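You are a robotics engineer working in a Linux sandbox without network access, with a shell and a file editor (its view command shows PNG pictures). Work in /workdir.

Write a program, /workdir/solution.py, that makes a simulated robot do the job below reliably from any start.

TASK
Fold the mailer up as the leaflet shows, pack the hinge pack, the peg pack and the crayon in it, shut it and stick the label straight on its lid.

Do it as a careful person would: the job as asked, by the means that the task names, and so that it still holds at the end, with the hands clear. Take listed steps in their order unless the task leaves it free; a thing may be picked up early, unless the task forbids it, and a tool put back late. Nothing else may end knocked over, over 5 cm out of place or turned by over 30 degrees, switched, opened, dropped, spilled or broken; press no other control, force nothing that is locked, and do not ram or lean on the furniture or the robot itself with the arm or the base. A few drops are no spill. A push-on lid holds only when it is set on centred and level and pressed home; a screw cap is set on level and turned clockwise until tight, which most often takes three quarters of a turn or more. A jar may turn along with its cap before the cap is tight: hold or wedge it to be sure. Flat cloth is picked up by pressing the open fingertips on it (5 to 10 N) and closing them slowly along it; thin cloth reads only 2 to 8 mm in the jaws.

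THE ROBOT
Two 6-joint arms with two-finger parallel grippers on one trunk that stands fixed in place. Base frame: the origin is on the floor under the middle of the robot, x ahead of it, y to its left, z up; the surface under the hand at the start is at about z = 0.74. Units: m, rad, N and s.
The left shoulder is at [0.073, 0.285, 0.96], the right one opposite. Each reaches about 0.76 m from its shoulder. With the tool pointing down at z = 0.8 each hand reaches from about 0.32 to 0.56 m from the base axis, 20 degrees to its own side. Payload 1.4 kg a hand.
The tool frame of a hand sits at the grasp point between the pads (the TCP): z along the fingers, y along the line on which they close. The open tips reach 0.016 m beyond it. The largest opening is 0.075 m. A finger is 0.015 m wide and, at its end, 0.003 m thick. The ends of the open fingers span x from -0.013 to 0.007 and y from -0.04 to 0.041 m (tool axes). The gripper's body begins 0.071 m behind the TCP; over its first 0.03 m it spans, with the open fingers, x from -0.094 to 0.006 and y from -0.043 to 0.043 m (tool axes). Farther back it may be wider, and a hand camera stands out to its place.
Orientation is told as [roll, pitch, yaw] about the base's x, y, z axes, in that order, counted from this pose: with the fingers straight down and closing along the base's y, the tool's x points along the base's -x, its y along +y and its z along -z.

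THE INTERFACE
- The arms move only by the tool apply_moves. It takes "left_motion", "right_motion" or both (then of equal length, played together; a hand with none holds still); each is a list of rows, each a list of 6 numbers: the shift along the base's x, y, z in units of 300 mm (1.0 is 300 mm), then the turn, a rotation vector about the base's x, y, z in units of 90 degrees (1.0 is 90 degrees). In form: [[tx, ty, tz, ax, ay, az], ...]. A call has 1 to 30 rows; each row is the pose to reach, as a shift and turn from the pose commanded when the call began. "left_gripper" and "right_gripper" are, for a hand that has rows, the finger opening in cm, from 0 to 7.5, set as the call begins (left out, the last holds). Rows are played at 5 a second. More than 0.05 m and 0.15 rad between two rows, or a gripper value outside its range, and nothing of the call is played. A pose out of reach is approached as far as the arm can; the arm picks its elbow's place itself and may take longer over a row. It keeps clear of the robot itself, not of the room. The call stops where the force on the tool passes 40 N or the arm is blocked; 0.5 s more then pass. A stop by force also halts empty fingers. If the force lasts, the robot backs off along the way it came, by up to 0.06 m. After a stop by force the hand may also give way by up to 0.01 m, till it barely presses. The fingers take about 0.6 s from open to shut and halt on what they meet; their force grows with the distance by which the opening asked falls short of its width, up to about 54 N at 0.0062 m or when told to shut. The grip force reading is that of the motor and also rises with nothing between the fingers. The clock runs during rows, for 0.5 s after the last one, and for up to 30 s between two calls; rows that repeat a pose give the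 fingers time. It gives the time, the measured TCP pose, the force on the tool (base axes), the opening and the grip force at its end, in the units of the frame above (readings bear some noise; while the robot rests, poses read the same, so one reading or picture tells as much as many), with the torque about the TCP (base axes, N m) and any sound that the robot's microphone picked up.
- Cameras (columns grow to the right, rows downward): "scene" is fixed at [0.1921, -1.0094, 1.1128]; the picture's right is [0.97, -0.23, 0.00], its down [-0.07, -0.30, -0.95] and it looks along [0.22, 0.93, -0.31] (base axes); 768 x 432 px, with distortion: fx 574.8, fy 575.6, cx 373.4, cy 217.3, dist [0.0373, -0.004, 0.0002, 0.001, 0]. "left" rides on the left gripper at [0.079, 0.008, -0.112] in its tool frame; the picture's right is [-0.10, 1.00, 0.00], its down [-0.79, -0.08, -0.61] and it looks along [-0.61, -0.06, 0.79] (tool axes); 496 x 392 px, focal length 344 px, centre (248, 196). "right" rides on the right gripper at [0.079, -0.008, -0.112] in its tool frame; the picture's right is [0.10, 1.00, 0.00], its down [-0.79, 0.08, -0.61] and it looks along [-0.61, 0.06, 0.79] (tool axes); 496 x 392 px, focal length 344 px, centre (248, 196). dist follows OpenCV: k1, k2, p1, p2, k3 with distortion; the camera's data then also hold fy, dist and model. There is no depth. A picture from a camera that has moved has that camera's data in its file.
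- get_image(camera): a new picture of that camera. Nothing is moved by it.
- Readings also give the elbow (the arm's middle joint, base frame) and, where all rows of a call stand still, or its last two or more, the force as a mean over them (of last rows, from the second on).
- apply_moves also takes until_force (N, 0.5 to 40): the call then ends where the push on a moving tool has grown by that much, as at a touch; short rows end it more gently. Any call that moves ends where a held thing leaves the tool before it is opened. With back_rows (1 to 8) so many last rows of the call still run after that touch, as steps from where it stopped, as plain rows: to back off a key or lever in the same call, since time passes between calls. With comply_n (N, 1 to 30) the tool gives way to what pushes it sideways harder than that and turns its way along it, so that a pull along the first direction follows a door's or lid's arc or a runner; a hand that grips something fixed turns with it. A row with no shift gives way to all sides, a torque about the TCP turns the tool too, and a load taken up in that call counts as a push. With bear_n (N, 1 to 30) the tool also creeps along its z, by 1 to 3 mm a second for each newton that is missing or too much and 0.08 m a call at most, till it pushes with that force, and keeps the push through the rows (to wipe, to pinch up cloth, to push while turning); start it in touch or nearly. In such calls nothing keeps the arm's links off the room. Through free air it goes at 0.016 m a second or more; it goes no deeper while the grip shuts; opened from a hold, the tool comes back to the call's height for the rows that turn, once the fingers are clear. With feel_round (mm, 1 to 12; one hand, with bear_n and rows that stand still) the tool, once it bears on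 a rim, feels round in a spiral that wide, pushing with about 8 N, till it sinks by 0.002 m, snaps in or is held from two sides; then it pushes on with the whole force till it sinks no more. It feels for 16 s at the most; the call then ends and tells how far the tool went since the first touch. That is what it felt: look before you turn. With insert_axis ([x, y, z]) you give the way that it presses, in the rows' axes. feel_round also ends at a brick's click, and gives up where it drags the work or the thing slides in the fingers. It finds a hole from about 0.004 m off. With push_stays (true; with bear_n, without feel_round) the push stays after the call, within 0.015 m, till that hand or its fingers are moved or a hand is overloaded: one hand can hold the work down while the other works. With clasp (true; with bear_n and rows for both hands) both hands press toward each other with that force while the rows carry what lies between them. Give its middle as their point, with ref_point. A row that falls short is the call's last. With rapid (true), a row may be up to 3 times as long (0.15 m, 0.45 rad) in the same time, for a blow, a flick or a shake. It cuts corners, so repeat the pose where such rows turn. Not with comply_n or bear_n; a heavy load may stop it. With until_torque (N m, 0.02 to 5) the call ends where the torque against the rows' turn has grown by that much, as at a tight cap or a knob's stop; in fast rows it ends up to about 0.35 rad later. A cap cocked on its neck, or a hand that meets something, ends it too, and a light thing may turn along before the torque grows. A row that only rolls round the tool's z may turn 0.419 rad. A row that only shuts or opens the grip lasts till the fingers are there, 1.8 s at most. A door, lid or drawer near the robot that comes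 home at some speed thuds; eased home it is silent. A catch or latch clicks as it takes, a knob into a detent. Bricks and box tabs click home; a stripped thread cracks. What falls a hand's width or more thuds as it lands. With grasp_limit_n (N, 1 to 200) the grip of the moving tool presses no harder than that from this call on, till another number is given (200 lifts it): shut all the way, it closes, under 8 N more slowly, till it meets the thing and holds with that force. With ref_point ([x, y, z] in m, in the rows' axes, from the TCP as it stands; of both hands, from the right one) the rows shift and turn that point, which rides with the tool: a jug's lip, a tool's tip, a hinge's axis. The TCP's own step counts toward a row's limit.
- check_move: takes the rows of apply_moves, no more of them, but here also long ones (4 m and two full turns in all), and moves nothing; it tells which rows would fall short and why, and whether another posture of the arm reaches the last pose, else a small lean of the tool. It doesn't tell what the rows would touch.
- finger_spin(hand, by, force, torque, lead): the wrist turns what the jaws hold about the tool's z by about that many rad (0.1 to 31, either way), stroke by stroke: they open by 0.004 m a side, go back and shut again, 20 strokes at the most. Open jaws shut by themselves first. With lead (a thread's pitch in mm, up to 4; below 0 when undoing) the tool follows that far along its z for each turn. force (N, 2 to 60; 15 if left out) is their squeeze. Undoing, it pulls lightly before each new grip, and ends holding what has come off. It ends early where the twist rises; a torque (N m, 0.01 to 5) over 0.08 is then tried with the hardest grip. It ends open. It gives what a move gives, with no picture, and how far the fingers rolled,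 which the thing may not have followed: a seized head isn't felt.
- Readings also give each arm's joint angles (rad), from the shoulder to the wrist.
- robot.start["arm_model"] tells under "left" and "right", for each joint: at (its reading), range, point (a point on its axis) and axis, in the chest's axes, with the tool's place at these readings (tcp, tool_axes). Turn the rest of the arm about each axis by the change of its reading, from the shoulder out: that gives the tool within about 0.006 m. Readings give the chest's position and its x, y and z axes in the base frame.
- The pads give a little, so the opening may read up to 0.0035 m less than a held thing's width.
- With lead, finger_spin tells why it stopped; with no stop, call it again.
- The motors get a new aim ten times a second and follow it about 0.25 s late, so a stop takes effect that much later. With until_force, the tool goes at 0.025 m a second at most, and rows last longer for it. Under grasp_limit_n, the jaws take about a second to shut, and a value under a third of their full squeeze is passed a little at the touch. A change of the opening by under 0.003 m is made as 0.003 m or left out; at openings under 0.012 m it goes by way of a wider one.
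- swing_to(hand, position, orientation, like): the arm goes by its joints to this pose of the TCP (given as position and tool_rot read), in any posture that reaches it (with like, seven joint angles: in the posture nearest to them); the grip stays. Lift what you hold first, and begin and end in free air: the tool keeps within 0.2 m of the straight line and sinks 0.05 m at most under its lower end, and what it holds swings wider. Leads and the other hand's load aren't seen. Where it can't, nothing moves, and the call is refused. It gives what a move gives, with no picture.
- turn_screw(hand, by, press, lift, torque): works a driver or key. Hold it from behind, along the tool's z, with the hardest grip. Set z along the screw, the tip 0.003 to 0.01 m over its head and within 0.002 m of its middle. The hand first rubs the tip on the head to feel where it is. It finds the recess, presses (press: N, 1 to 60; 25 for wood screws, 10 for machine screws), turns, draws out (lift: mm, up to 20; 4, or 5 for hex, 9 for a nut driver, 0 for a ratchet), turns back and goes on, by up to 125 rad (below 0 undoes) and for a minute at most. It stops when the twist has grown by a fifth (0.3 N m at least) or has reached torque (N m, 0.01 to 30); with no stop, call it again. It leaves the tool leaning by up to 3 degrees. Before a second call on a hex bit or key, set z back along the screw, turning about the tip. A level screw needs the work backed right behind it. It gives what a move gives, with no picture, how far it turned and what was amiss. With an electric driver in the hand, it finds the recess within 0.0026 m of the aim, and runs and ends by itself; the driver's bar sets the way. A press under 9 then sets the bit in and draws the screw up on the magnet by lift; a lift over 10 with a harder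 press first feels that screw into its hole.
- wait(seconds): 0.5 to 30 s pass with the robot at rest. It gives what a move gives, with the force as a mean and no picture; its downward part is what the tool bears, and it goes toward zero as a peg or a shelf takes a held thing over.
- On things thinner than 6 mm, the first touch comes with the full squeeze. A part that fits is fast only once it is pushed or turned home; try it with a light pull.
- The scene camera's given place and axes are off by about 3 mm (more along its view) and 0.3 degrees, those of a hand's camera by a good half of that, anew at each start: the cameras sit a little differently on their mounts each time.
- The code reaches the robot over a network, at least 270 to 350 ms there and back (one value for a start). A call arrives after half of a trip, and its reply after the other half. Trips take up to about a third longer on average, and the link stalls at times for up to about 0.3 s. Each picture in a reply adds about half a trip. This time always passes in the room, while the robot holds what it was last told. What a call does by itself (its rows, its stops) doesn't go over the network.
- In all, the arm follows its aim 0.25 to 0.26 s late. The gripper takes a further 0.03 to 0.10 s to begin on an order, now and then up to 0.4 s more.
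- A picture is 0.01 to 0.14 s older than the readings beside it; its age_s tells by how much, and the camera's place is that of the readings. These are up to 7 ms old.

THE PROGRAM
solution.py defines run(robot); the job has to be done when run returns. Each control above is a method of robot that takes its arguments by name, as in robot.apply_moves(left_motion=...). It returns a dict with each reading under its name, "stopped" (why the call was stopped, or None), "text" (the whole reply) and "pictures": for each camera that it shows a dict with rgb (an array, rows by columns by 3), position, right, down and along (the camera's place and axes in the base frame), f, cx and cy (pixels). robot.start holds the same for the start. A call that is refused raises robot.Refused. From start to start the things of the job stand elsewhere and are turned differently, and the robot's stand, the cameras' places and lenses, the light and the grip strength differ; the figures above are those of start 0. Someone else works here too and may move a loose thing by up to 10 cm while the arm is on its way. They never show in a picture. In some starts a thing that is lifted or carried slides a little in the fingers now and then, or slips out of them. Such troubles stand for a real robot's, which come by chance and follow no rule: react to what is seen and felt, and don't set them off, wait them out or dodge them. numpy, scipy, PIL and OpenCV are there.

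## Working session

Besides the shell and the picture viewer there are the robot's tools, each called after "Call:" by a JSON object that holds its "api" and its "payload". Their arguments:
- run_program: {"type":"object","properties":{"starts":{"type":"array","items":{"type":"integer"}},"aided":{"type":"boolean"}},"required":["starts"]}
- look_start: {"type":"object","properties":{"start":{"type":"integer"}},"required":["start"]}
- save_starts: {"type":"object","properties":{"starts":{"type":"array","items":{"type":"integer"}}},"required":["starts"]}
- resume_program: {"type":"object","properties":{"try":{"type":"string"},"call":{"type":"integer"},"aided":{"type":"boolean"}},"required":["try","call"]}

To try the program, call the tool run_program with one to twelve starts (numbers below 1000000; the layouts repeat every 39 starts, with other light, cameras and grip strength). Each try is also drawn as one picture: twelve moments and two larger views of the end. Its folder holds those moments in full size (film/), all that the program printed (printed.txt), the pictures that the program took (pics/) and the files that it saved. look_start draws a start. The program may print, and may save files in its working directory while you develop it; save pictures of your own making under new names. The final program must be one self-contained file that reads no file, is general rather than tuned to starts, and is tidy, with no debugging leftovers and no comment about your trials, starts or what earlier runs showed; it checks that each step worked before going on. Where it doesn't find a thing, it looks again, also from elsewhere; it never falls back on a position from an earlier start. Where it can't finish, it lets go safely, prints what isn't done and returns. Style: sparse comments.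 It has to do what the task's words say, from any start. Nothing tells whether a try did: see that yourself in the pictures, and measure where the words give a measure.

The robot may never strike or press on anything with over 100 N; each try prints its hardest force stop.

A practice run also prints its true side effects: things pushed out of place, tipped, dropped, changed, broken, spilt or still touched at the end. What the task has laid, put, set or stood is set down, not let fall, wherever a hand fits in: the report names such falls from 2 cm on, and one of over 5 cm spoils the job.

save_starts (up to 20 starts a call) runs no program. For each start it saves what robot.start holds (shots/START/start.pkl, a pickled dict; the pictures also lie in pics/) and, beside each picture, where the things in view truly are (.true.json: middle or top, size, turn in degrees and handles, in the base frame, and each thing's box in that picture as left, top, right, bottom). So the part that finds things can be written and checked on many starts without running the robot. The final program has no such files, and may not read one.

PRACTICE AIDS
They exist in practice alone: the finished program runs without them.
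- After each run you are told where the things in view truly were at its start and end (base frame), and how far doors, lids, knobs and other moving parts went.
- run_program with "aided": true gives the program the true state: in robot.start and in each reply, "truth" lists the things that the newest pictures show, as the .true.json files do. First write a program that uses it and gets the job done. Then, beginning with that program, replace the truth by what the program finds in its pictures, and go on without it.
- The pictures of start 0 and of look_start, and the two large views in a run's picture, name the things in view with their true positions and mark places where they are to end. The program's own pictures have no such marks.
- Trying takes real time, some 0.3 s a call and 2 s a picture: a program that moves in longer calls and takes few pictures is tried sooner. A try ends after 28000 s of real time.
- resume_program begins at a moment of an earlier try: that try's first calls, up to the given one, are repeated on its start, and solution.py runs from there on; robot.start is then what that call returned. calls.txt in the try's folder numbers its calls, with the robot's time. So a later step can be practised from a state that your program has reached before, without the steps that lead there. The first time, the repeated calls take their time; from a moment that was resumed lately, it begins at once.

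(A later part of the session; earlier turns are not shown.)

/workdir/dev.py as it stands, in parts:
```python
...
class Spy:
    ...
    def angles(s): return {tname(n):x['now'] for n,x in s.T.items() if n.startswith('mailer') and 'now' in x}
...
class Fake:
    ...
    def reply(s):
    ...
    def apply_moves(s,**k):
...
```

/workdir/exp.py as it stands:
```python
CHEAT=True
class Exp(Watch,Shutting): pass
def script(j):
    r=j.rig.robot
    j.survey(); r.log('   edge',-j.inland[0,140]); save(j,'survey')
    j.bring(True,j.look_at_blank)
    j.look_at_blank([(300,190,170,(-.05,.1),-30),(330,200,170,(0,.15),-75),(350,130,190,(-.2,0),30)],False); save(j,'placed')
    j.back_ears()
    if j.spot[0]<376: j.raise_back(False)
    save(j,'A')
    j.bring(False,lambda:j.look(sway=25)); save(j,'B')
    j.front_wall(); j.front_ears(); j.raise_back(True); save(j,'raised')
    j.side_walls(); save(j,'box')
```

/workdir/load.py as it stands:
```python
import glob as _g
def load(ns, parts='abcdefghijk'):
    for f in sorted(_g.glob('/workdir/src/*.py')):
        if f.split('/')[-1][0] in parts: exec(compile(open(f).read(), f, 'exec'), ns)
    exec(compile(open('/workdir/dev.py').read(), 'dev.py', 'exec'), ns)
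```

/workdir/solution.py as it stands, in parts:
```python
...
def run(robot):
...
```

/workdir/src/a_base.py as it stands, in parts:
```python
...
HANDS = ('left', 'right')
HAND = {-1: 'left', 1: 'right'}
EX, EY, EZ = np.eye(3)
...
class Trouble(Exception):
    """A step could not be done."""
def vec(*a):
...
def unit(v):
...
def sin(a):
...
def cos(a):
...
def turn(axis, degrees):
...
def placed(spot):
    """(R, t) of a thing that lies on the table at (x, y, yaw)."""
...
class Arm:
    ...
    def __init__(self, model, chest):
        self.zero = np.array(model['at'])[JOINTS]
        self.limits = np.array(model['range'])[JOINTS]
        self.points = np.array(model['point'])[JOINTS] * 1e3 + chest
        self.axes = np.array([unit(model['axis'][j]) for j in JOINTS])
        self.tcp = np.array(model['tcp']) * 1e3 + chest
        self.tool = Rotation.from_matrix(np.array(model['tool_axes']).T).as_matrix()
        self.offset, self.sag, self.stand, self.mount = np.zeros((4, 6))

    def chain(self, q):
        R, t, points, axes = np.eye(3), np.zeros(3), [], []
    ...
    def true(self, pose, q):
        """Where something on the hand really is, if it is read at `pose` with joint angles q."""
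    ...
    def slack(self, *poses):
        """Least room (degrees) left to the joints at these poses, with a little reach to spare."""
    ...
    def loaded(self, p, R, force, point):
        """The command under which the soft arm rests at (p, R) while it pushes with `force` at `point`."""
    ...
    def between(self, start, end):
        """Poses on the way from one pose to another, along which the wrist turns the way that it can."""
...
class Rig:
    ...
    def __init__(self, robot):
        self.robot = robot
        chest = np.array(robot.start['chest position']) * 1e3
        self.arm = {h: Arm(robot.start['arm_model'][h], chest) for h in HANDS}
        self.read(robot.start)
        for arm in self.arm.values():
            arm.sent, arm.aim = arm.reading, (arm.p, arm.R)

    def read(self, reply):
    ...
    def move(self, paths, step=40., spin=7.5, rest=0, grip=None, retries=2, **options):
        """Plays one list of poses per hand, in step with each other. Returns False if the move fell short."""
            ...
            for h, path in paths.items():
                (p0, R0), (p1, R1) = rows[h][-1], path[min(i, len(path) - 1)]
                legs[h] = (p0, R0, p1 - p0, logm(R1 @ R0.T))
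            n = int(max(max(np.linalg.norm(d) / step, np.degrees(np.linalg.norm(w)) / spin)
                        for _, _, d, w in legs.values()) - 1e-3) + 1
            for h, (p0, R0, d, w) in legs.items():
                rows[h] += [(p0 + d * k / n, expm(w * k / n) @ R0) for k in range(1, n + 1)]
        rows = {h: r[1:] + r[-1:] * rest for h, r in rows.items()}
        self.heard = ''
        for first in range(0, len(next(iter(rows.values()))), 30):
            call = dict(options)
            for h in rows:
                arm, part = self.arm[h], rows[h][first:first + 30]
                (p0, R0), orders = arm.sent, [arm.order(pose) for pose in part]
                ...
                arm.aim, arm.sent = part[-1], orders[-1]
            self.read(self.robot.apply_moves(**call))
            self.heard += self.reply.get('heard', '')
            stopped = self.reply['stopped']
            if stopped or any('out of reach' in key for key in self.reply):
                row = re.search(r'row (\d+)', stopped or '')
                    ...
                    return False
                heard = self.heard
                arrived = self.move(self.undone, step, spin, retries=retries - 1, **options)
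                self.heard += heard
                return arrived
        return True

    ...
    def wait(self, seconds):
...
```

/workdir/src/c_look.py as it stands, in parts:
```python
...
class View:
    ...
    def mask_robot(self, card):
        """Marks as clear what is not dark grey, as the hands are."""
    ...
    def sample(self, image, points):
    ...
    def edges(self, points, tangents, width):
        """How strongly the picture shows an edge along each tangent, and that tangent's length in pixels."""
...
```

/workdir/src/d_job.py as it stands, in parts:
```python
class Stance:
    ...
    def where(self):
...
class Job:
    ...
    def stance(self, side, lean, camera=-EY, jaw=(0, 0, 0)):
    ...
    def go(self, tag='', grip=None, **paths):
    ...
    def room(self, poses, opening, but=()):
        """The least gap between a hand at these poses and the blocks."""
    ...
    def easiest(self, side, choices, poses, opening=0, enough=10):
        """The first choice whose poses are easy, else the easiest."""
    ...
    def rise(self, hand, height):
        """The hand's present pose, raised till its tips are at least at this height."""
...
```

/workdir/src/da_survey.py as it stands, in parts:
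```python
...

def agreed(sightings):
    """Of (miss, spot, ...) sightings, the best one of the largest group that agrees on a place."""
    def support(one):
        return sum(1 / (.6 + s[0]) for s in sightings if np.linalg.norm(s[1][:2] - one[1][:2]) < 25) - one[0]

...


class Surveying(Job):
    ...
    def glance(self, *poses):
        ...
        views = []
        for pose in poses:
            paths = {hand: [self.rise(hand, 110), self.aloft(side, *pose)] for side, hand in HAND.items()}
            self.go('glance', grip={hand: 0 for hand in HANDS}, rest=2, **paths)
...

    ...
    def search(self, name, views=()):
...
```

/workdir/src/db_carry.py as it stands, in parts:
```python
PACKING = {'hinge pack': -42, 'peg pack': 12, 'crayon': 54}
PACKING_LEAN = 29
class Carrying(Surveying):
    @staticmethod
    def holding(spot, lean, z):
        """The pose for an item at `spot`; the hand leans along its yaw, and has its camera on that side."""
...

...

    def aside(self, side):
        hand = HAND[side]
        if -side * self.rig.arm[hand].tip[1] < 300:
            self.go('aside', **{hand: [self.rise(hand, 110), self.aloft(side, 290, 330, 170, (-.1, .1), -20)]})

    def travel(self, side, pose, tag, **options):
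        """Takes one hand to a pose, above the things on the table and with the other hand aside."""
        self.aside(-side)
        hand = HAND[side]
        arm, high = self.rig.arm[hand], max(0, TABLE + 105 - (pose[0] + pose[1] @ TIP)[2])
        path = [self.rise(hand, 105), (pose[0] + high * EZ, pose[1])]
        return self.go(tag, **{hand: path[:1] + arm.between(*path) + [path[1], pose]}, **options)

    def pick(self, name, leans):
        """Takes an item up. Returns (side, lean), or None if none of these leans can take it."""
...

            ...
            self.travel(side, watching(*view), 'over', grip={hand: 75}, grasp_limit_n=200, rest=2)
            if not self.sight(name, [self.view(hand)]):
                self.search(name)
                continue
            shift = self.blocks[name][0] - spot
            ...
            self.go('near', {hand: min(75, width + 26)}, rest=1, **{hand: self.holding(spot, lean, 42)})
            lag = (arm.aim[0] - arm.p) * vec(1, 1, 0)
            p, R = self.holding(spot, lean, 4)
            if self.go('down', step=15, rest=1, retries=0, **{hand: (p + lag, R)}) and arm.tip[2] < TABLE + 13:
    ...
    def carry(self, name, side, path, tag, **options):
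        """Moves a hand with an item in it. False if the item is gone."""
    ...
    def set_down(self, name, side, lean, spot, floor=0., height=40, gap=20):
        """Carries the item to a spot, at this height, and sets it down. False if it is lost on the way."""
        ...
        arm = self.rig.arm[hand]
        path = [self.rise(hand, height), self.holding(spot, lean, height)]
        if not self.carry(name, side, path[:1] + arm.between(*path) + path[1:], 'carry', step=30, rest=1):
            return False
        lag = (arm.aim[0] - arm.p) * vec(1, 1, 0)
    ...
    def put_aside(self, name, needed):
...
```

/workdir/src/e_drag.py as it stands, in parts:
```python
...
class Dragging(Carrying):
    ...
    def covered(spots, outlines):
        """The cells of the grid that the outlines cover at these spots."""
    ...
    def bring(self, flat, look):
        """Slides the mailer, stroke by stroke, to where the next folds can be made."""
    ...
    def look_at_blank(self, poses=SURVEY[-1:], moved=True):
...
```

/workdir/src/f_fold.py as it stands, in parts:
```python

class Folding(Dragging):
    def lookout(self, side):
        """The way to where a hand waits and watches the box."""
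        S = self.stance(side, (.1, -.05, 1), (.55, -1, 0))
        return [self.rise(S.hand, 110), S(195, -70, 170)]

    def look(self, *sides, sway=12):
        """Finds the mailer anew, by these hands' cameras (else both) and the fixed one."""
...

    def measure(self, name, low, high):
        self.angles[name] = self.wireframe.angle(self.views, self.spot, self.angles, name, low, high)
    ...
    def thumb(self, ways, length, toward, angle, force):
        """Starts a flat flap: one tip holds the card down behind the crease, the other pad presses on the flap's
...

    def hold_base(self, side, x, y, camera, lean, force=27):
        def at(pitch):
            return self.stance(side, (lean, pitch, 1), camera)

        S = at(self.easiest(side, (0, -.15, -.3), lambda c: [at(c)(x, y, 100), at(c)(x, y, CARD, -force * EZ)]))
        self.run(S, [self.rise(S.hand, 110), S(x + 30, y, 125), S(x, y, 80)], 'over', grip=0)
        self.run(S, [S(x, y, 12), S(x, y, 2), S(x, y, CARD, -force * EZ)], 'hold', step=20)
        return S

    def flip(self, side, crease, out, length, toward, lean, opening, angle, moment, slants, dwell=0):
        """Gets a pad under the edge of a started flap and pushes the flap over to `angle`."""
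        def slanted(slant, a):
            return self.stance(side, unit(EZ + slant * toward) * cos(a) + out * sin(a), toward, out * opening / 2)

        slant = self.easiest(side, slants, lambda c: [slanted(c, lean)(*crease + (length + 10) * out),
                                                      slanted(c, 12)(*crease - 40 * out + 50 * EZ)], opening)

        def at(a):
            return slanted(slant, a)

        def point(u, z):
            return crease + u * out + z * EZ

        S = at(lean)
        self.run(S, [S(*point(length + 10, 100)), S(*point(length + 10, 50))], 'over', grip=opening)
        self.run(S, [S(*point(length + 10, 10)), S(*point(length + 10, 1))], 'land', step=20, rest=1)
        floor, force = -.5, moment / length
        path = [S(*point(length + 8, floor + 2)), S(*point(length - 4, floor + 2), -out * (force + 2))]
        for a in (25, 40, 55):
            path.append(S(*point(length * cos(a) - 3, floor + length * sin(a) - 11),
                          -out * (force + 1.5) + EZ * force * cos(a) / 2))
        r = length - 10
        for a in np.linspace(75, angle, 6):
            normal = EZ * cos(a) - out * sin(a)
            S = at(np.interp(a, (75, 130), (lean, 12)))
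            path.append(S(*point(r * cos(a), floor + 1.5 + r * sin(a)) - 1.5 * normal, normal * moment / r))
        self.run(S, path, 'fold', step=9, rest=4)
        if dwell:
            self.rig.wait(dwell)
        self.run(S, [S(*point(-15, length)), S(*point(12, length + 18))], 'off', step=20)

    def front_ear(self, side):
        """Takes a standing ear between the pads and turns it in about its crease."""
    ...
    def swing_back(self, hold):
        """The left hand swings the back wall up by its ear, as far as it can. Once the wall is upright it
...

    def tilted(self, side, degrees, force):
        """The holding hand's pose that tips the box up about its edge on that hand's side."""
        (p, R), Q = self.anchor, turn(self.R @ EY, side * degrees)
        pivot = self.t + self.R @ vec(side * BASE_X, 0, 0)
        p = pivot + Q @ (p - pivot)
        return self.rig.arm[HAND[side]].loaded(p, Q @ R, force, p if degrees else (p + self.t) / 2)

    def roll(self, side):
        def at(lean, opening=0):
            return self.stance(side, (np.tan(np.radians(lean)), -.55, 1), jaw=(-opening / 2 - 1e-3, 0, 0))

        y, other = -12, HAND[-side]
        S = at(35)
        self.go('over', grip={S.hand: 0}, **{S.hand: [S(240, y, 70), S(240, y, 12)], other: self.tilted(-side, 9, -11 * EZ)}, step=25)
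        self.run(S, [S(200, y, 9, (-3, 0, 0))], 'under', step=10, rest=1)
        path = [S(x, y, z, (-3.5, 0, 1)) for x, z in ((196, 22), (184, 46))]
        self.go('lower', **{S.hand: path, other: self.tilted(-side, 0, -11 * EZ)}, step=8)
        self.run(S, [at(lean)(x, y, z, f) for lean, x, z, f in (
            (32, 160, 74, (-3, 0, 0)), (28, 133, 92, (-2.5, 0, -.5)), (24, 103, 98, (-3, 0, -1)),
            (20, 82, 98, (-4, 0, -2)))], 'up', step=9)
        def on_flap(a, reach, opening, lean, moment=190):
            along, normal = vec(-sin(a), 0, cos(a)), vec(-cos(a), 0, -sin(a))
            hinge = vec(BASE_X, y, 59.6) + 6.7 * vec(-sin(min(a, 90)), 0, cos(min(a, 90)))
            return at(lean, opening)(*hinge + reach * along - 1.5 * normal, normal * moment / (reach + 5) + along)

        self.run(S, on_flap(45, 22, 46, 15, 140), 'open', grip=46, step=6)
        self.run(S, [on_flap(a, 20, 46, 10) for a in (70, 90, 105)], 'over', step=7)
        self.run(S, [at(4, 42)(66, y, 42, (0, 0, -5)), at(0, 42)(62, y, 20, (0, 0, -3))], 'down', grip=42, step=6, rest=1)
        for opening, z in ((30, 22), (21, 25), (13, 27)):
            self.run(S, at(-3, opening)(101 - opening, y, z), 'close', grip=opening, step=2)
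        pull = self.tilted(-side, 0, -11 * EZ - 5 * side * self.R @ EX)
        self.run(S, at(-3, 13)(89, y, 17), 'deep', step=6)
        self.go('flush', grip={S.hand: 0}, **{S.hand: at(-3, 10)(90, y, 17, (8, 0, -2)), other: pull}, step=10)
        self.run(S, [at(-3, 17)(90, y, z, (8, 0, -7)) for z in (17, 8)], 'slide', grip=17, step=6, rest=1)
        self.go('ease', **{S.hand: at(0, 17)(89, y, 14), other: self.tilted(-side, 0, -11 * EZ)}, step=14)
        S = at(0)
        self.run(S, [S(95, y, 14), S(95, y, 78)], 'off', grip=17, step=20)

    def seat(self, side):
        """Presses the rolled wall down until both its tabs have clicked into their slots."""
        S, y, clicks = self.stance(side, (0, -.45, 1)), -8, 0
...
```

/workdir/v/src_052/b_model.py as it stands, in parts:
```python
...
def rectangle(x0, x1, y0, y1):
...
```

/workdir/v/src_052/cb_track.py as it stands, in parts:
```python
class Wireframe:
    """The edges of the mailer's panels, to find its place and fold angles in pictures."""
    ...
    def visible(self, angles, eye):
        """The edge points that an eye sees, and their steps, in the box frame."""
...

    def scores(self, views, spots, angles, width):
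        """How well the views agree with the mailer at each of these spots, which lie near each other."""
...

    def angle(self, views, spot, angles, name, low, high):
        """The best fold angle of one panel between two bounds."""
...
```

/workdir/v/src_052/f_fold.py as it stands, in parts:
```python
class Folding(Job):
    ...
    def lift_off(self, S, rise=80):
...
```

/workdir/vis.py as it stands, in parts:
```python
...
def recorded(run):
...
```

```bash
cd /workdir && cat > /tmp/j.py <<'E'
import pickle,glob,numpy as np
for d in sorted(glob.glob('runs/05[235]_*')+glob.glob('runs/01*')+glob.glob('runs/049*')):
    try: f=open(d+'/rec.pkl','rb')
    except: continue
    last={}; out=[]
    while True:
        try: r=pickle.load(f)
        except EOFError: break
        for n in('hinge pack','peg pack','crayon','mailer','label'):
            if n in r['T']:
                c=np.array(r['T'][n]['centre'][:2])*1e3
                if n in last and np.linalg.norm(c-last[n])>22 and not(n=='mailer' and r['tag']=='drag') and r['tag'] not in('carry','lower'): out.append(f"{r['n']}:{r['tag']}:{n[:5]}:{np.linalg.norm(c-last[n]):.0f}")
                last[n]=c
    if out: print(d[5:],*out)
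E
python /tmp/j.py; cat runs/055_start6/printed.txt | cut -c1-400 | head -20; python - <<'E'
import json,glob
t=json.load(open(glob.glob('/workdir/shots/25/pics/*scene.true.json')[0])); t=t['things'] if isinstance(t,dict) else t
for x in t:
    if not x['name'].startswith('mailer ') or 'tuck' in x['name']: print(x)
E
```

```text
{'name': 'mailer', 'centre': [0.401, -0.025, 0.741], 'size': [0.196, 0.108, 0.003], 'yaw': -102.0, 'tilt': 0, 'foot_top_z': [0.74, 0.743], 'box': [339, 238, 410, 286]}
{'name': 'hinge pack', 'centre': [0.4, 0.317, 0.75], 'size': [0.075, 0.045, 0.02], 'yaw': -66.0, 'tilt': 0, 'foot_top_z': [0.74, 0.76], 'box': [314, 187, 349, 206]}
{'name': 'peg pack', 'centre': [0.509, 0.283, 0.749], 'size': [0.055, 0.035, 0.018], 'yaw': 38.0, 'tilt': 0, 'foot_top_z': [0.74, 0.758], 'box': [369, 189, 396, 206]}
{'name': 'crayon', 'centre': [0.332, -0.349, 0.749], 'size': [0.08, 0.019, 0.019], 'yaw': -53.0, 'tilt': 0, 'foot_top_z': [0.74, 0.759], 'box': [355, 350, 417, 393]}
{'name': 'label', 'centre': [0.552, -0.335, 0.815], 'size': [0.06, 0.09, 0.0], 'yaw': -100.0, 'tilt': 0, 'foot_top_z': [0.814, 0.816], 'box': [512, 280, 603, 306]}Traceback (most recent call last):
  File "/tmp/j.py", line 10, in <module>
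    if n in r['T']:
            ~^^^^^
KeyError: 'T'
```

```bash
cd /workdir && sed -i "s/if n in r\['T'\]:/if n in r.get('T',{}):/" /tmp/j.py && python /tmp/j.py; ls runs/055_start6/ | grep -v pkl; head -c 600 runs/055_start6/calls.txt
```

```text
053_start25 212:fold:maile:38 227:fold:maile:27 242:fold:maile:25
053_start33 39:near:peg p:61 40:down:peg p:36
055_start25 228:off:maile:23
055_start6 305:off:maile:26
calls.txt
exp.py
film
film.png
log.txt
pics
printed.txt
solution.py
src
1 0.3 s get_image
2 4.1 s apply_moves
3 4.4 s get_image
4 4.9 s get_image
5 7.3 s apply_moves
6 7.6 s get_image
7 8.1 s get_image
8 11.2 s apply_moves
9 11.6 s get_image
10 12.1 s get_image
11 14.3 s apply_moves
12 14.7 s get_image
13 15.1 s get_image
14 18.0 s apply_moves
15 18.3 s get_image
16 18.7 s get_image
17 21.2 s apply_moves
18 21.5 s get_image
19 21.9 s get_image
20 25.0 s apply_moves
21 25.4 s get_image
22 25.8 s get_image
23 29.7 s apply_moves
24 30.0 s get_image
25 30.5 s get_image
26 30.9 s get_image
27 63.1 s apply_moves
28 65.6 s apply_moves
29 65.9 s get_image
30 67.7 s apply_
```

```bash
cd /workdir && python - <<'E'
import re
p='src/f_fold.py'; s=open(p).read()
a=s.index("    def hold_base("); b=s.index("    def front_ear(")
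s=s[:a]+'''    def hold_base(self, side, x, y, camera, lean, force=27):
        def at(pitch):
            return self.stance(side, (lean, pitch, 1), camera)

        S = at(self.easiest(side, (0, -.15, -.3), lambda c: [at(c)(x, y, 100), at(c)(x, y, CARD, -force * EZ)]))
        self.run(S, [self.rise(S.hand, 110), S(x + 30, y, 125), S(x, y, 80)], 'over', grip=0)
        self.run(S, [S(x, y, 12), S(x, y, 2), S(x, y, CARD, -force * EZ)], 'hold', step=20)
        self.holds[S.hand] = Hold(S(x, y, CARD), force)
        return S

    def against(self, steps, tag, grip=None, **options):
        """One hand goes through (stance, place, force) steps while the other, which holds the box, pushes back."""
        hand = steps[0][0].hand
        other = HANDS[hand == 'left']
        (p, R), down = self.holds[other]
        back = []
        for S, place, force in steps:
            push = -S.axes @ force
            if down > 20:
                back.append(self.rig.arm[other].loaded(p, R, vec(*push[:2], -down), p + R @ TIP))
            else:
                back.append(self.rig.arm[other].loaded(p, R, push - down * EZ, S.origin + S.axes @ place))
        own = [S(*place, force) for S, place, force in steps]
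        return self.go(tag, None if grip is None else {hand: grip}, **{hand: own, other: back}, **options)

    def flip(self, side, start, crease, out, length, toward, lean, opening, angle, moment, slants, dwell=0):
        """Gets a pad under the edge of a flap that stands at `start`, and pushes the flap over to `angle`."""
        def slanted(slant, a):
            return self.stance(side, unit(EZ + slant * toward) * cos(a) + out * sin(a), toward, out * opening / 2)

        slant = self.easiest(side, slants, lambda c: [slanted(c, lean)(*crease + (length + 10) * out),
                                                      slanted(c, 12)(*crease - 40 * out + 50 * EZ)], opening)

        def point(u, z):
            return crease + u * out + z * EZ

        def pushing(a, moment):
            normal, r = EZ * cos(a) - out * sin(a), length - 10
            return (slanted(slant, np.interp(a, (75, 130), (lean, 12))), point(r * cos(a), 1 + r * sin(a)) - 1.5 * normal,
                    (normal - EZ * np.interp(a, (90, 120), (0, .4))) * moment / r)

        S, force = slanted(slant, lean), moment / length
        u, z = (length + 10, 1) if start < 35 else (length * cos(start) + 14, (length - 14) * sin(start))
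        self.run(S, [S(*point(u, 100)), S(*point(u, z + 50))], 'over', grip=opening)
        self.run(S, [S(*point(u, z + 9)), S(*point(u, z))], 'land', step=20, rest=1)
        steps = [(S, point(length + 8, 1.5), 0 * EZ), (S, point(length - 4, 1.5), -out * (force + 2))] * (start < 35)
        steps += [(S, point(length * cos(a) - 3, length * sin(a) - 11.5), -out * (force + 1.5) + EZ * force * cos(a) / 2)
                  for a in (25, 40, 55) if start < 35 or a > start]
        self.against(steps + [pushing(a, moment) for a in np.linspace(75, angle, 6)], 'fold', step=9, rest=3)
        S = pushing(angle, moment)[0]
        for more in (1.3, 1.6, 1.9):
            lever = S.where() - crease
            self.rig.robot.log('   reached', lever, np.degrees(np.arctan2(lever[2], lever @ out)))
            if np.degrees(np.arctan2(lever[2], lever @ out)) > angle - 14 or hasattr(self, 'dry'):
                break
            self.against([pushing(angle, moment * more)], 'more', step=6, rest=2)
        if dwell:
            self.rig.wait(dwell)
        self.against([(S, point(*place), 0 * EZ) for place in ((-15, length), (12, length + 18))], 'off', step=20)

'''+s[b:]
s=s.replace('''
class Folding(Dragging):
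''','''
class Folding(Dragging):
    def __init__(self, robot):
        super().__init__(robot)
        self.holds = {}

''')
open(p,'w').write(s)
E
grep -n "anchor" src/*.py | cut -c1-170
```

```text
src/f_fold.py:167:            self.anchor, self.angles['back'] = at(top, first + top - wall), top
src/f_fold.py:168:            self.run(S, S.arm.loaded(*self.anchor, -10 * EZ, self.anchor[0]), 'press', step=9, rest=2)
src/f_fold.py:177:        (p, R), Q = self.anchor, turn(self.R @ EY, side * degrees)
src/f_fold.py:229:        self.anchor = S(95, y, 28)
src/f_fold.py:234:        p, R = self.anchor
src/f_fold.py:235:        self.go('unload', **{HAND[side]: self.anchor}, step=15)
src/f_fold.py:236:        self.go('off', grip={HAND[side]: 26}, grasp_limit_n=200, **{HAND[side]: [self.anchor] * 3 + [(p - 65 * R[:, 2], R)]})
src/f_fold.py:266:                (p, R), Q, hinge = self.anchor, turn(self.R @ EX, 88.5 - angle), self.t + self.R @ vec(0, BASE_Y, CARD / 2)
src/f_fold.py:267:                self.anchor, self.angles['back'] = (hinge + Q @ (p - hinge), Q @ R), 88.5
src/f_fold.py:314:                anchor = self.anchor
src/f_fold.py:317:                anchor, self.anchor = self.anchor, anchor
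src/f_fold.py:319:                self.anchor = anchor
src/h_shut.py:16:        """One hand pushes while the other, at its anchor, pushes back."""
src/h_shut.py:20:        back = [self.rig.arm[other].loaded(*self.anchor, -S.axes @ force - 3 * EZ, S.origin + S.axes @ place)
src/h_shut.py:32:        self.anchor = S(*place)
src/h_shut.py:55:        self.anchor = self.wing(1)
src/h_shut.py:58:        self.anchor = self.wing(-1)
src/h_shut.py:70:        self.anchor = path[-1][0](*path[-1][1])
```

```bash
cd /workdir && python - <<'E'
p='src/f_fold.py'; s=open(p).read()
s=s.replace('''    def __init__(self, robot):
        super().__init__(robot)
        self.holds = {}

''','')
s=s.replace("        self.holds[S.hand] = Hold(S(x, y, CARD), force)\n","        S.arm.anchor, S.arm.bearing = S(x, y, CARD), force\n")
a=s.index("        hand = steps[0][0].hand"); b=s.index("        own = [S(*place")
s=s[:a]+'''        hand = steps[0][0].hand
        other = HANDS[hand == 'left']
        arm, back = self.rig.arm[other], []
        for S, place, force in steps:
            push = -S.axes @ force
            if arm.width > 1:
                back.append(arm.loaded(*arm.anchor, push - 3 * EZ, S.origin + S.axes @ place))
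            else:
                back.append(arm.loaded(*arm.anchor, vec(*push[:2], -arm.bearing), arm.tip))
'''+s[b:]
s=s.replace('''            self.anchor, self.angles['back'] = at(top, first + top - wall), top
            self.run(S, S.arm.loaded(*self.anchor, -10 * EZ, self.anchor[0]), 'press', step=9, rest=2)
''','''            S.arm.anchor, self.angles['back'] = at(top, first + top - wall), top
            self.run(S, self.tilted(-1, 0, -10 * EZ), 'press', step=9, rest=2)
''')
a=s.index("    def tilted(")
s=s[:a]+'''    def tilted(self, side, degrees, force):
        """The holding hand's pose that tips the box up about its edge on that hand's side."""
        arm = self.rig.arm[HAND[side]]
        (p, R), Q = arm.anchor, turn(self.R @ EY, side * degrees)
        pivot = self.t + self.R @ vec(side * BASE_X, 0, 0)
        p = pivot + Q @ (p - pivot)
        return arm.loaded(p, Q @ R, force, p if degrees else (p + self.t) / 2)

    def rolling(self, side, lean, opening=0):
        """The stance for the inner finger at a side wall."""
        return self.stance(side, (np.tan(np.radians(lean)), -.55, 1), jaw=(-opening / 2 - 1e-3, 0, 0))

    def scoop(self, side, y=-12):
        """Gets the fingers under a flat side wall, stands it up and bends its flap over."""
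        def at(*a):
            return self.rolling(side, *a)

        def on_flap(a, reach, lean, moment=190):
            along, normal = vec(-sin(a), 0, cos(a)), vec(-cos(a), 0, -sin(a))
            hinge = vec(BASE_X, y, 59.6) + 6.7 * vec(-sin(min(a, 90)), 0, cos(min(a, 90)))
            return at(lean, 46)(*hinge + reach * along - 1.5 * normal, normal * moment / (reach + 5) + along)

        S, other = at(35), HAND[-side]
        held = self.rig.arm[other].tip
        self.go('over', grip={S.hand: 0}, **{S.hand: [S(240, y, 70), S(240, y, 12)], other: self.tilted(-side, 9, -11 * EZ)}, step=25)
        self.run(S, [S(200, y, 9, (-3, 0, 0))], 'under', step=10, rest=1)
        path = [S(x, y, z, (-3.5, 0, 1)) for x, z in ((196, 22), (184, 46))]
        self.go('lower', **{S.hand: path, other: self.tilted(-side, 0, 3 * S.axes @ EX - 11 * EZ)}, step=8)
        self.run(S, [at(lean)(x, y, z, f) for lean, x, z, f in (
            (32, 160, 74, (-3, 0, 0)), (28, 133, 92, (-2.5, 0, -.5)), (24, 103, 98, (-3, 0, -1)),
            (20, 82, 98, (-4, 0, -2)))], 'up', step=9)
        self.spot = self.spot + (self.rig.arm[other].tip - held) * vec(1, 1, 0)
        self.rig.robot.log('   FOLLOW', self.rig.arm[other].tip - held)
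        self.run(S, on_flap(45, 22, 15, 140), 'open', grip=46, step=6)
        self.run(S, [on_flap(a, 20, 10) for a in (70, 90, 105)], 'over', step=7)

    def straddle(self, side, y=-12):
        """Comes down astride a side wall that has sprung back, and stands it up."""
        def at(a, rise=0, force=None):
            return self.rolling(side, 6, 50)(BASE_X + 52 * cos(a) - 46, y, 48 * sin(a) + rise, force)

        S, wall = self.rolling(side, 6), self.angles['outer', side]
        self.run(S, at(wall - 8, 75), 'over', grip=50)
        self.run(S, [at(wall - 8, 40), at(wall - 5, 0, (-1, 0, -5))] +
                 [at(a, 0, (-4, 0, -4)) for a in np.linspace(wall, 90, 3)], 'astride', step=8)

    def roll(self, side, y=-12):
        """Closes the jaws round the standing side wall and its flap, and slides the flap's tabs to their slots."""
        def at(*a):
            return self.rolling(side, *a)

        S, other = at(0), HAND[-side]
        self.run(S, [at(4, 42)(66, y, 42, (0, 0, -5)), at(0, 42)(62, y, 20, (0, 0, -3))], 'down', grip=42, step=6, rest=1)
        for opening, z in ((30, 22), (21, 25), (13, 27)):
            self.run(S, at(-3, opening)(101 - opening, y, z), 'close', grip=opening, step=2)
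        pull = self.tilted(-side, 0, -11 * EZ - 5 * S.axes @ EX)
        self.run(S, at(-3, 13)(89, y, 17), 'deep', step=6)
        self.go('flush', grip={S.hand: 0}, **{S.hand: at(-3, 10)(90, y, 17, (8, 0, -2)), other: pull}, step=10)
        self.run(S, [at(-3, 17)(90, y, z, (8, 0, -7)) for z in (17, 8)], 'slide', grip=17, step=6, rest=1)
        self.go('ease', **{S.hand: at(0, 17)(89, y, 14), other: self.tilted(-side, 0, -11 * EZ)}, step=14)
        self.run(S, [S(95, y, 14), S(95, y, 78)], 'off', grip=17, step=20)

    def seat(self, side, y):
        """Presses the rolled wall down, so that its tabs click into their slots."""
        S = self.stance(side, (0, -.45, 1))
        self.run(S, S(93, y, 74), 'shut', grip=0, rest=2)
        self.run(S, S(93, y, 60), 'land', step=7, rest=1)
        for force in (10, 17):
            self.run(S, S(93, y, 61, -force * EZ), 'seat', step=9, rest=2)
        self.run(S, self.lift_off(S, 20), 'off', step=15)

    def hold_wall(self, side, y=-10):
        S = self.stance(side, (0, -.55, 1))
        self.run(S, [self.rise(S.hand, 90), S(95, y, 80)], 'over', grip=28, grasp_limit_n=200)
        self.run(S, S(95, y, 28), 'down', step=20, rest=1)
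        self.run(S, S.arm.aim, 'pinch', grip=0, grasp_limit_n=25)
        S.arm.anchor = S.arm.p + (S.arm.aim[0] - S.arm.p) * EZ, S.R

    def let_go(self, side):
        hand = HAND[side]
        p, R = self.rig.arm[hand].anchor
        self.go('unload', **{hand: (p, R)}, step=15)
        self.go('off', grip={hand: 26}, grasp_limit_n=200, **{hand: [(p, R)] * 3 + [(p - 65 * R[:, 2], R)]})

    def back_ears(self):
        for side in HAND:
            name = 'back ear', side
            for _ in range(4):
                if self.angles.get(name, 0) < 20:
                    self.thumb([(s, vec(s * side * EAR_X, 78, 0), s * side * EX, slant) for slant in (.1, .25, .4, .55, .7)
                                for s in (side, -side)], EAR, -EY, 34, 20)
                    self.angles[name] = 13
                    self.look()
                holder = self.hold_base(-side, 22, 10, -EY, .5)
                self.flip(side, self.angles[name], vec(EAR_X, 78, 0), EX, EAR, -EY, 22, 40, 160, 90, (.15, .3, .45, .6))
                self.run(holder, self.lift_off(holder), 'off')
                self.look(guesses=[{name: a} for a in (86, 50, 10)])
                if self.measure(name, 0, 130) > 70:
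                    break
            else:
                raise Trouble('a back ear would not fold')

    def raise_back(self, hold):
        """Raises the back wall part way, or upright with the left hand staying on it."""
        for _ in range(4):
            holder, wall = self.hold_base(1, 10, -2, EX, .8, 24), self.angles.get('back', 0)
            for _ in range(5):
                held = self.swing_back(hold)
                if held or not hold and self.angles['back'] > 30:
                    break
            self.run(holder, self.lift_off(holder), 'off')
            self.look(*[1] * held, guesses=[{}, {'back': wall}])
            angle = self.measure('back', 0, 105)
            if held and angle > 70:
                arm = self.rig.arm['left']
                (p, R), Q, hinge = arm.anchor, turn(self.R @ EX, 88.5 - angle), self.t + self.R @ vec(0, BASE_Y, CARD / 2)
                arm.anchor, self.angles['back'] = (hinge + Q @ (p - hinge), Q @ R), 88.5
                self.go('more', left=self.tilted(-1, 0, -10 * EZ), step=6, rest=2)
                return
            if held:
                self.let_go(-1)
                self.look(guesses=[{'back': a} for a in (0, 20, 35, 50)])
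                self.measure('back', 0, 105)
            elif not hold and angle > 27:
                return
        raise Trouble('the back wall would not rise')

    def front_wall(self):
        for attempt in range(5):
            if self.angles.get('front', 0) < 20:
                self.thumb([(s, vec(45, -BASE_Y, 0), -EY, slant) for slant in (.1, .25, .4, .55) for s in (1, -1)], WALL, EX, 32, 28)
                self.angles['front'] = 12
                self.look()
            holder = self.hold_base(-1, 44, -2, EX, .85)
            self.flip(1, self.angles['front'], vec(55, -BASE_Y, 0), -EY, WALL, EX, 14, 50, 155, 360, (.5, .6), 15)
            self.run(holder, self.lift_off(holder), 'off')
            self.look(guesses=[{'front': a} for a in (85, 70, 45, 10)], sway=16)
            if self.measure('front', 0, 110) > 82 - attempt:
                return
        raise Trouble('the front wall would not fold')

    def front_ears(self):
        for side in HAND:
            name = 'front ear', side
            for _ in range(3):
                holder = self.hold_base(-side, 130, 0, -EY, .3, 22)
                self.front_ear(side)
                self.run(holder, self.lift_off(holder), 'off')
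                self.look(guesses=[{name: a} for a in (84, 0)])
                if self.measure(name, -20, 120) > 65:
                    break
            else:
                raise Trouble('a front ear would not fold')

    def side_wall(self, side):
        """Rolls a side wall over its ears, while the other hand holds the box."""
        def shape(*angles):
            return dict(zip([(part, side) for part in ('outer', 'top', 'inner')], angles))

        clicks = self.rig.clicks
        for _ in range(4):
            (self.scoop if self.angles.get(('outer', side), 0) < 25 else self.straddle)(side)
            self.roll(side)
            for y in (-8, -28, 16):
                self.seat(side, y)
                if self.rig.clicks - clicks != 1:
                    break
            self.rig.robot.log('   clicks', self.rig.clicks - clicks)
            rolled = {**shape(90, 93, 87), 'front': 88, ('front ear', side): 90, ('back ear', side): 90}
            self.look(side, guesses=[rolled] + [shape(52, 32, 72), shape(48, 50, 30), shape(45, 5, 5), shape(0, 0, 0)] * (self.rig.clicks - clicks < 2))
            if self.rig.clicks - clicks > 1:
                return
            self.measure(('outer', side), 0, 92)
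        raise Trouble('a side wall would not lock')

    def side_walls(self):
        self.side_wall(1)
        self.hold_wall(1)
        self.let_go(-1)
        self.look(-1)
        self.side_wall(-1)
        arm, goal = self.rig.arm['right'], vec(max(400, self.spot[0] - 12), 0, -90)
        Q = placed(goal)[0] @ self.R.T
        self.go('unload', right=arm.anchor, step=15, rest=1)
        arm.anchor, self.spot = (placed(goal)[1] + Q @ (arm.anchor[0] - self.t), Q @ arm.anchor[1]), goal
        self.go('centre', right=arm.anchor, left=self.lookout(-1), step=10, rest=1)
        self.let_go(1)
        self.look()
'''
a=s.index("    def look("); b=s.index("    def measure(")
s=s[:a]+'''    def look(self, *sides, sway=12, guesses=({},)):
        """Finds the mailer anew, by these hands' cameras (else both) and the fixed one, and takes the best of the
        guesses at its fold angles."""
        sides = sides or tuple(HAND)
        self.go('look', {HAND[s]: 0 for s in sides}, rest=2, **{HAND[s]: self.lookout(s) for s in sides})
        self.views = [self.view(HAND[s]) for s in sides] + [self.view('scene')]
        for view in self.views:
            view.mask_robot(self.card[view.camera])
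        shapes = [{**self.angles, **guess} for guess in guesses]
        fits = [(self.wireframe.place(self.views, self.spot, angles, sway), angles) for angles in shapes]
        self.spot, self.angles = max(fits, key=lambda fit: self.wireframe.scores(self.views, fit[:1], fit[1], .7)[0])

'''+s[b:]
open(p,'w').write(s)

p='src/a_base.py'; s=open(p).read()
s=s.replace("        self.heard = ''\n","").replace("            self.heard += self.reply.get('heard', '')\n","")
s=s.replace('''                heard = self.heard
                arrived = self.move(self.undone, step, spin, retries=retries - 1, **options)
                self.heard += heard
                return arrived
''','''                return self.move(self.undone, step, spin, retries=retries - 1, **options)
''')
s=s.replace("        self.robot = robot\n","        self.robot, self.clicks = robot, 0\n")
s=s.replace("            self.read(self.robot.apply_moves(**call))\n","            self.read(self.robot.apply_moves(**call))\n            self.clicks += self.reply.get('heard', '').count('click')\n")
s=s.replace("        self.offset, self.sag, self.stand, self.mount = np.zeros((4, 6))\n","        self.offset, self.sag, self.stand, self.mount = np.zeros((4, 6))\n        self.anchor, self.bearing = None, 0.\n")
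open(p,'w').write(s)
E
cat > /tmp/s.py <<'E'
exec(open('/workdir/vis.py').read())
W=Wireframe(); rows=[]
import time
for d in sorted(glob.glob('runs/055_*')):
    Vs={V.d['n']:V for V in recorded(d[5:])}; out=[]
    for f in sorted(glob.glob(d+'/look_*.pkl')):
        L=pickle.load(open(f,'rb')); k=len(L['views']); views=[Vs[n] for n in range(L['n']-k+1,L['n']+1)]
        for V,(c,p,A) in zip(views,L['views']): V.place,V.axes=p,A; V.mask_robot(L['card'][c])
        spot,ang=L['truth']
        def sc(s): return W.scores(views,[s],ang,.7)[0]
        t0=time.time(); good=W.place(views,spot,ang,6); dt=time.time()-t0
        bad=[sc(W.place(views,spot+o,ang,12)) for o in (vec(40,10,0),vec(-15,45,5),vec(-60,-50,-5))]
        out.append(f"{k}:{sc(good):.0f}/{max(bad):.0f}")
    print(d[5:],*out,round(dt,2))
E
python /tmp/s.py
```

```text
055_start12 3:855/138 3:940/122 3:941/119 3:1013/131 3:1071/161 3:1217/491 3:1244/358 3:1316/338 3:166/151 3:1356/440 2:649/293 2:664/235 2:913/302 3:1080/173 1.05
055_start22 3:750/95 3:936/97 3:872/73 3:969/88 3:926/122 3:903/152 3:840/109 3:894/95 3:1026/257 3:1177/597 3:1248/549 3:1376/537 2:853/344 2:817/224 2:833/295 3:1541/462 1.04
055_start25 3:876/34 3:881/37 3:891/19 3:972/15 3:975/30 3:1081/38 3:1214/94 3:1281/457 3:1416/456 3:1542/425 3:324/142 3:1516/480 2:872/277 2:828/145 2:847/184 3:1449/254 0.78
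055_start33 3:697/41 3:733/38 3:758/34 3:800/21 3:812/99 3:825/87 3:658/40 3:666/74 3:879/172 3:839/233 3:983/431 3:905/374 3:914/399 1.0
055_start6 3:909/91 3:982/130 3:990/141 3:1078/117 3:1049/88 3:1156/72 3:1274/186 3:1380/532 3:1555/535 3:1712/520 3:210/311 3:1700/616 2:903/323 2:857/267 2:1282/343 3:1655/332 0.74
```

```bash
cd /workdir && python - <<'E'
p='src/cb_track.py'; s=open(p).read()
a=s.index("    def scores("); b=s.index("    def angle(")
s=s[:a]+'''    def scores(self, views, spots, angles, width, mean=False):
        """How well the views agree with the mailer at each of these spots, which lie near each other."""
        R, t = placed(np.mean(spots, 0))
        Rs, ts = map(np.array, zip(*map(placed, spots)))
        total, weights = 0, 1e-3
        for view in views:
            points, steps = self.visible(angles, R.T @ (view.place - t))
            points, steps = points @ Rs.transpose(0, 2, 1) + ts[:, None], steps @ Rs.transpose(0, 2, 1)
            strength, length = view.edges(points, steps, width)
            weight = np.minimum(length, 6) * view.sample(view.clear, points) / 6
            total, weights = total + ((strength - .55) * weight).sum(1), weights + weight.sum(1)
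        return total / weights if mean else total

    def place(self, views, spot, angles, sway):
        """The best (x, y, yaw) within `sway` mm of `spot`."""
        found = spot
        while True:
            reach = np.arange(-3, 4) * sway / 3 if sway < 30 else np.arange(-sway, sway + 1, 10)
            spots = found + np.array(np.meshgrid(reach, reach, np.arange(-3, 4) * min(sway, 45) / 7.5)).reshape(3, -1).T
            found = spots[self.scores(views, spots, angles, 4. if sway > 12 else 2. if sway > 4 else .7).argmax()]
            sway = min(.4 * sway, 11)
            if sway < .9:
                return found

'''+s[b:]
open(p,'w').write(s)
E
cat > /tmp/s.py <<'E'
exec(open('/workdir/vis.py').read())
W=Wireframe(); rows=[]
import time
for d in sorted(glob.glob('runs/055_*')):
    Vs={V.d['n']:V for V in recorded(d[5:])}; out=[]
    for f in sorted(glob.glob(d+'/look_*.pkl'))[::2]:
        L=pickle.load(open(f,'rb')); k=len(L['views']); views=[Vs[n] for n in range(L['n']-k+1,L['n']+1)]
        for V,(c,p,A) in zip(views,L['views']): V.place,V.axes=p,A; V.mask_robot(L['card'][c])
        spot,ang=L['truth']
        def sc(s): return W.scores(views,[s],ang,.7,True)[0]
        good=W.place(views,spot,ang,6)
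        bad=[sc(W.place(views,spot+o,ang,12)) for o in (vec(40,10,0),vec(-3,45,2))]
        t0=time.time(); far=W.place(views,spot+vec(-64,77,10),ang,110); dt=time.time()-t0
        out.append(f"{k}:{sc(good):.2f}/{max(bad):.2f}/{abs(far-good).max():.0f}")
    print(d[5:],*out,round(dt,2))
E
python /tmp/s.py
```

```text
055_start12 3:1.27/0.21/0 3:1.32/0.17/0 3:1.47/0.22/0 3:1.35/0.39/0 3:0.17/0.16/8 2:1.19/0.55/0 2:1.47/0.43/0 3.42
055_start22 3:1.17/0.15/0 3:1.27/0.11/0 3:1.34/0.17/0 3:1.01/0.13/0 3:1.23/0.30/0 3:1.25/0.53/1 2:1.43/0.58/0 2:1.25/0.39/0 2.55
055_start25 3:1.22/0.06/0 3:1.24/0.03/0 3:1.29/0.06/0 3:1.51/0.16/0 3:1.36/0.42/0 3:0.30/0.36/4 2:1.33/0.46/0 2:1.33/0.28/0 2.63
055_start33 3:1.10/0.07/0 3:1.13/0.06/0 3:1.06/0.13/0 3:0.87/0.05/0 3:1.15/0.22/0 3:1.10/0.46/0 3:1.07/0.46/0 3.56
055_start6 3:1.21/0.12/0 3:1.30/0.19/0 3:1.32/0.11/0 3:1.51/0.22/0 3:1.46/0.48/0 3:0.20/0.30/10 2:1.44/0.52/0 2:1.44/0.36/0 3.61
```

```bash
cd /workdir && python - <<'E'
p='src/f_fold.py'; s=open(p).read()
a=s.index("    def lookout("); b=s.index("    def measure(")
s=s[:a]+'''    def lookout(self, side, place=(195, -70, 170)):
        """The way to where a hand waits and watches the box."""
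        S = self.stance(side, (.1, -.05, 1), (.55, -1, 0))
        return self.way(side, S(*place), 110)

    def look(self, *sides, sway=12, guesses=({},)):
        """Finds the mailer anew, by these hands' cameras (else both) and the fixed one, and takes the best of the
        guesses at its fold angles."""
        sides, shapes = sides or tuple(HAND), [{**self.angles, **guess} for guess in guesses]
        for place, least in (((195, -70, 170), .75), ((215, -50, 215), .5)):
            self.go('look', {HAND[s]: 0 for s in sides}, rest=2, **{HAND[s]: self.lookout(s, place) for s in sides})
            self.views = [self.view(HAND[s]) for s in sides] + [self.view('scene')]
            for view in self.views:
                view.mask_robot(self.card[view.camera])
            for reach in (sway, 110):
                fits = [([self.wireframe.place(self.views, self.spot, angles, reach)], angles) for angles in shapes]
                fit = max(fits, key=lambda fit: self.wireframe.scores(self.views, *fit, .7)[0])
                self.score = self.wireframe.scores(self.views, *fit, .7, mean=True)[0]
                if self.score > least:
                    (self.spot,), self.angles = fit
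                    self.note_box()
                    return
        raise Trouble('the mailer was lost from sight')

    def note_box(self):
        """Once its walls are rolled, the box is a block to keep clear of, and so is its open lid."""
        if self.angles.get(('outer', -1), 0) > 85:
            self.blocks['box'] = self.spot, vec(200, 112, 62)
            self.blocks['lid'] = self.spot + self.R @ EY * 77, vec(275, 50, 275 * (self.angles.get('lid', 0) < 45))

'''+s[b:]
open(p,'w').write(s)

p='src/d_job.py'; s=open(p).read()
s=s.replace('''    @staticmethod
    def aloft(''','''    def way(self, side, pose, height, opening=40, but=()):
        """Poses that take a hand to `pose` with its tips at least this high, if need be round the open lid."""
        arm = self.rig.arm[HAND[side]]
        start, end = self.rise(HAND[side], height), (pose[0] + EZ * max(0, TABLE + height - (pose[0] + pose[1] @ TIP)[2]), pose[1])
        gates = [[(self.t + self.R @ vec(side * x, y, height) - R @ TIP, R)]
                 for x, y in ((150, -35), (240, -30), (300, 20)) for R in (start[1], end[1])]

        def through(stops):
            stops = [start] + stops + [end]
            return [start] + [step for a, b in zip(stops, stops[1:]) for step in arm.between(a, b) + [b]]

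        def ease(path):
            halves = [((a[0] + b[0]) / 2, a[1]) for a, b in zip(path, path[1:])]
            return min(self.room(path[1:-1] + halves[1:-1], opening, but), 2 * arm.slack(*path[2:-1:2]) + 8, 16)

        return max(map(through, [[]] + gates * ('lid' in self.blocks)), key=ease) + [pose]

    @staticmethod
    def aloft(''')
open(p,'w').write(s)

p='src/db_carry.py'; s=open(p).read()
a=s.index("    def aside("); b=s.index("    def pick(")
s=s[:a]+'''    def aside(self, side):
        hand = HAND[side]
        if -side * self.rig.arm[hand].tip[1] < 240:
            self.go('aside', **{hand: self.way(side, self.aloft(side, 290, 330, 170, (-.1, .1), -20), 110)})

    def travel(self, side, pose, tag, **options):
        """Takes one hand to a pose, above the things on the table and with the other hand aside."""
        self.aside(-side)
        return self.go(tag, **{HAND[side]: self.way(side, pose, 105)}, **options)

'''+s[b:]
s=s.replace('''        path = [self.rise(hand, height), self.holding(spot, lean, height)]
        if not self.carry(name, side, path[:1] + arm.between(*path) + path[1:], 'carry', step=30, rest=1):
''','''        path = self.way(side, self.holding(spot, lean, height), height, size[1], [name])
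        if not self.carry(name, side, path, 'carry', step=30, rest=1):
''')
s=s.replace("            lag = (arm.aim[0] - arm.p) * vec(1, 1, 0)\n            p, R = self.holding(spot, lean, 4)","            self.view(hand)\n            lag = (arm.aim[0] - arm.p) * vec(1, 1, 0)\n            p, R = self.holding(spot, lean, 4)")
open(p,'w').write(s)

p='src/da_survey.py'; s=open(p).read()
s=s.replace("paths = {hand: [self.rise(hand, 110), self.aloft(side, *pose)] for side, hand in HAND.items()}","paths = {hand: self.way(side, self.aloft(side, *pose), 110) for side, hand in HAND.items()}")
open(p,'w').write(s)

open('src/g_pack.py','w').write('''

class Packing(Folding):
    def fold_up(self):
        self.bring(True, self.look_at_blank)
        self.look_at_blank(CLOSE_LOOKS, False)
        self.back_ears()
        if self.spot[0] < 376:
            self.raise_back(False)
        self.bring(False, lambda: self.look(sway=25))
        self.front_wall()
        self.front_ears()
        self.raise_back(True)
        self.side_walls()

    def inside(self, name):
        x, y, _ = self.R.T @ (placed(self.blocks[name][0])[1] - self.t)
        return abs(x) < 90 and abs(y) < 50

    def pack(self, name):
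        for _ in range(6):
            if self.inside(name):
                return
            taken = self.pick(name, [PACKING_LEAN])
            if taken is None:
                self.put_aside(name, self.covered([self.spot], [rectangle(-190, 190, -130, 130)]))
                continue
            spot = self.spot + self.R @ EX * PACKING[name] - 90 * EZ
            if not self.set_down(name, *taken, spot, CARD, 80, 8):
                self.search(name)
            self.view(HAND[taken[0]])
            self.look()
        raise Trouble(f'the {name} could not be packed')
''')
p='src/da_survey.py'; s=open(p).read()
s=s.replace('''

def agreed(''','''CLOSE_LOOKS = [(300, 190, 170, (-.05, .1), -30), (330, 200, 170, (0, .15), -75), (350, 130, 190, (-.2, 0), 30)]


def agreed(''',1)
open(p,'w').write(s)
E
sed -n 1,12p src/da_survey.py; grep -n "pliers" runs/044_start25/exp.py runs/045_start25/exp.py | head -3; ./lg 045 | cut -c1-170 | head -20
```

```text
SURVEY = [(280, 200, 250, (-.4, 0), 70), (280, 200, 240, (-.1, -.1), 50), (270, 320, 230, (-.1, 0), 0),
          (270, 240, 200, (-.4, .1), 0), (240, 300, 190, (-.2, .2), -40), (270, 340, 260, (-.1, -.2), -40),
          (350, 200, 200, (-.1, .1), -90), (310, 150, 210, (0, .1), -15)]
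CLOSE_LOOKS = [(300, 190, 170, (-.05, .1), -30), (330, 200, 170, (0, .15), -75), (350, 130, 190, (-.2, 0), 30)]


def agreed(sightings):
    """Of (miss, spot, ...) sightings, the best one of the largest group that agrees on a place."""
    def support(one):
        return sum(1 / (.6 + s[0]) for s in sightings if np.linalg.norm(s[1][:2] - one[1][:2]) < 25) - one[0]
runs/044_start25/exp.py:6:    save(j,'pliers')
runs/045_start25/exp.py:2:RESUME=('044_start25','pliers')
/workdir/runs/045_start25
217 lean t492 L(-66,26,92) d(7,19,25) F(-1,2,4) g5  M397,11,-97t1 F?=89 wL=172 B=91 L=36 wR=103
218 behind t495 L(-68,26,92) d(3,4,7) F(-0,1,3) g5 R(42,9,194) d(-0,1,5) F(-1,0,-0) g50  M398,13,-97 F=89 wL=172 B=91 L=36 wR=103
219 sweep t497 L(-72,27,94) d(6,-18,-18) F(0,-3,0) g5 R(43,-17,173) d(-11,26,17) F(-1,5,4) g50  M399,16,-96 F=89 wL=172 B=91 L=34 wR=103 T=21
220 sweep t499 L(-71,26,95) d(-2,-12,-23) F(-0,-1,0) g5 R(44,-23,160) d(-13,19,18) F(-1,2,4) g50  M399,16,-96t1 F=89 wL=172 B=91 L=34 wR=103 T=38
221 sweep t500 L(-68,25,96) d(-10,-1,-24) F(-1,-1,-1) g5 R(45,-23,144) d(-13,7,19) F(-1,0,5) g50  M399,16,-96t1 F=89 wL=172 B=91 L=34 wR=103 T=59
222 sweep t502 L(-67,22,96) d(-18,12,-22) F(-3,5,0) g5 R(47,-15,130) d(-9,-12,15) F(0,-3,4) g50  M398,15,-94t1 F=90 wL=172 B=91 L=33 wR=103 T=79
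223 sweep t504 L(-61,18,99) d(-18,22,-11) F(-1,3,0) g5 R(53,-1,117) d(1,-26,0) F(2,-4,1) g50  M398,8,-92t2 F?=90 wL=172 B=91 L=32 wR=103 T=108
224 close t506 L(-66,19,94) d(0,-6,-5) F(-0,-1,-1) g5 R(49,-4,118) d(1,9,10) F(3,0,4) g33  M394,10,-92 F?=90 wL=172 B=91 L=34 wR=103 T=116
225 leave t508 L(-147,22,96) d(3,-2,-3) F(1,-1,-1) g34 R(49,-10,118) d(-11,8,16) F(0,-0,2) g20  M397,11,-92 F=90 wL=104 B?=91 L=43 wR=103 T=116
226 lower t511 R(50,-33,74) d(-5,7,26) F(1,-0,3) g18 LEFT M397,11,-92 F=89 wL=103 B?=91 L=72 wR=103 T=102
227  t513 L(-149,23,97) d(1,-1,-2) F(1,1,-0) g34 R(48,-34,59) d(-6,6,12) F(1,-1,3) g18  M398,11,-92 F=90 wL=103 B?=91 L=80 wR=103 T=98
228 img scene M398,11,-92 F=90 wL=103 B?=91 L=80 wR=103 T=98
== corner at call 228, real 60s
229 open t515 R(53,-48,60) d(2,-0,-3) F(-0,-0,1) g44  M398,11,-92 F=90 wL=103 B?=91 L=81 wR=103 T=97
230 open t516 R(53,-56,59) d(-1,3,3) F(0,-0,0) g58  M398,11,-92 F=90 wL=103 B?=91 L=82 wR=103 T=97
231 press t518 R(54,-57,53) d(-4,7,7) F(1,-1,2) g58  M398,11,-92 F=89 wL=103 B?=91 L=86 wR=103 T=94
232 press t519 R(53,-58,45) d(-8,9,10) F(0,1,1) g58  M398,11,-92 F=89 wL=103 B?=91 L=91 wR=103 T=89
233 press t521 R(54,-58,43) d(-20,21,22) F(2,-2,8) g58  M398,11,-92 F=89 wL=103 B?=91 L=92 wR=103 T=88
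234 press t523 R(55,-59,42) d(-40,38,37) F(0,-2,16) g58  M398,11,-92 F=89 wL=103 B?=91 L=92 wR=103 T=88
```

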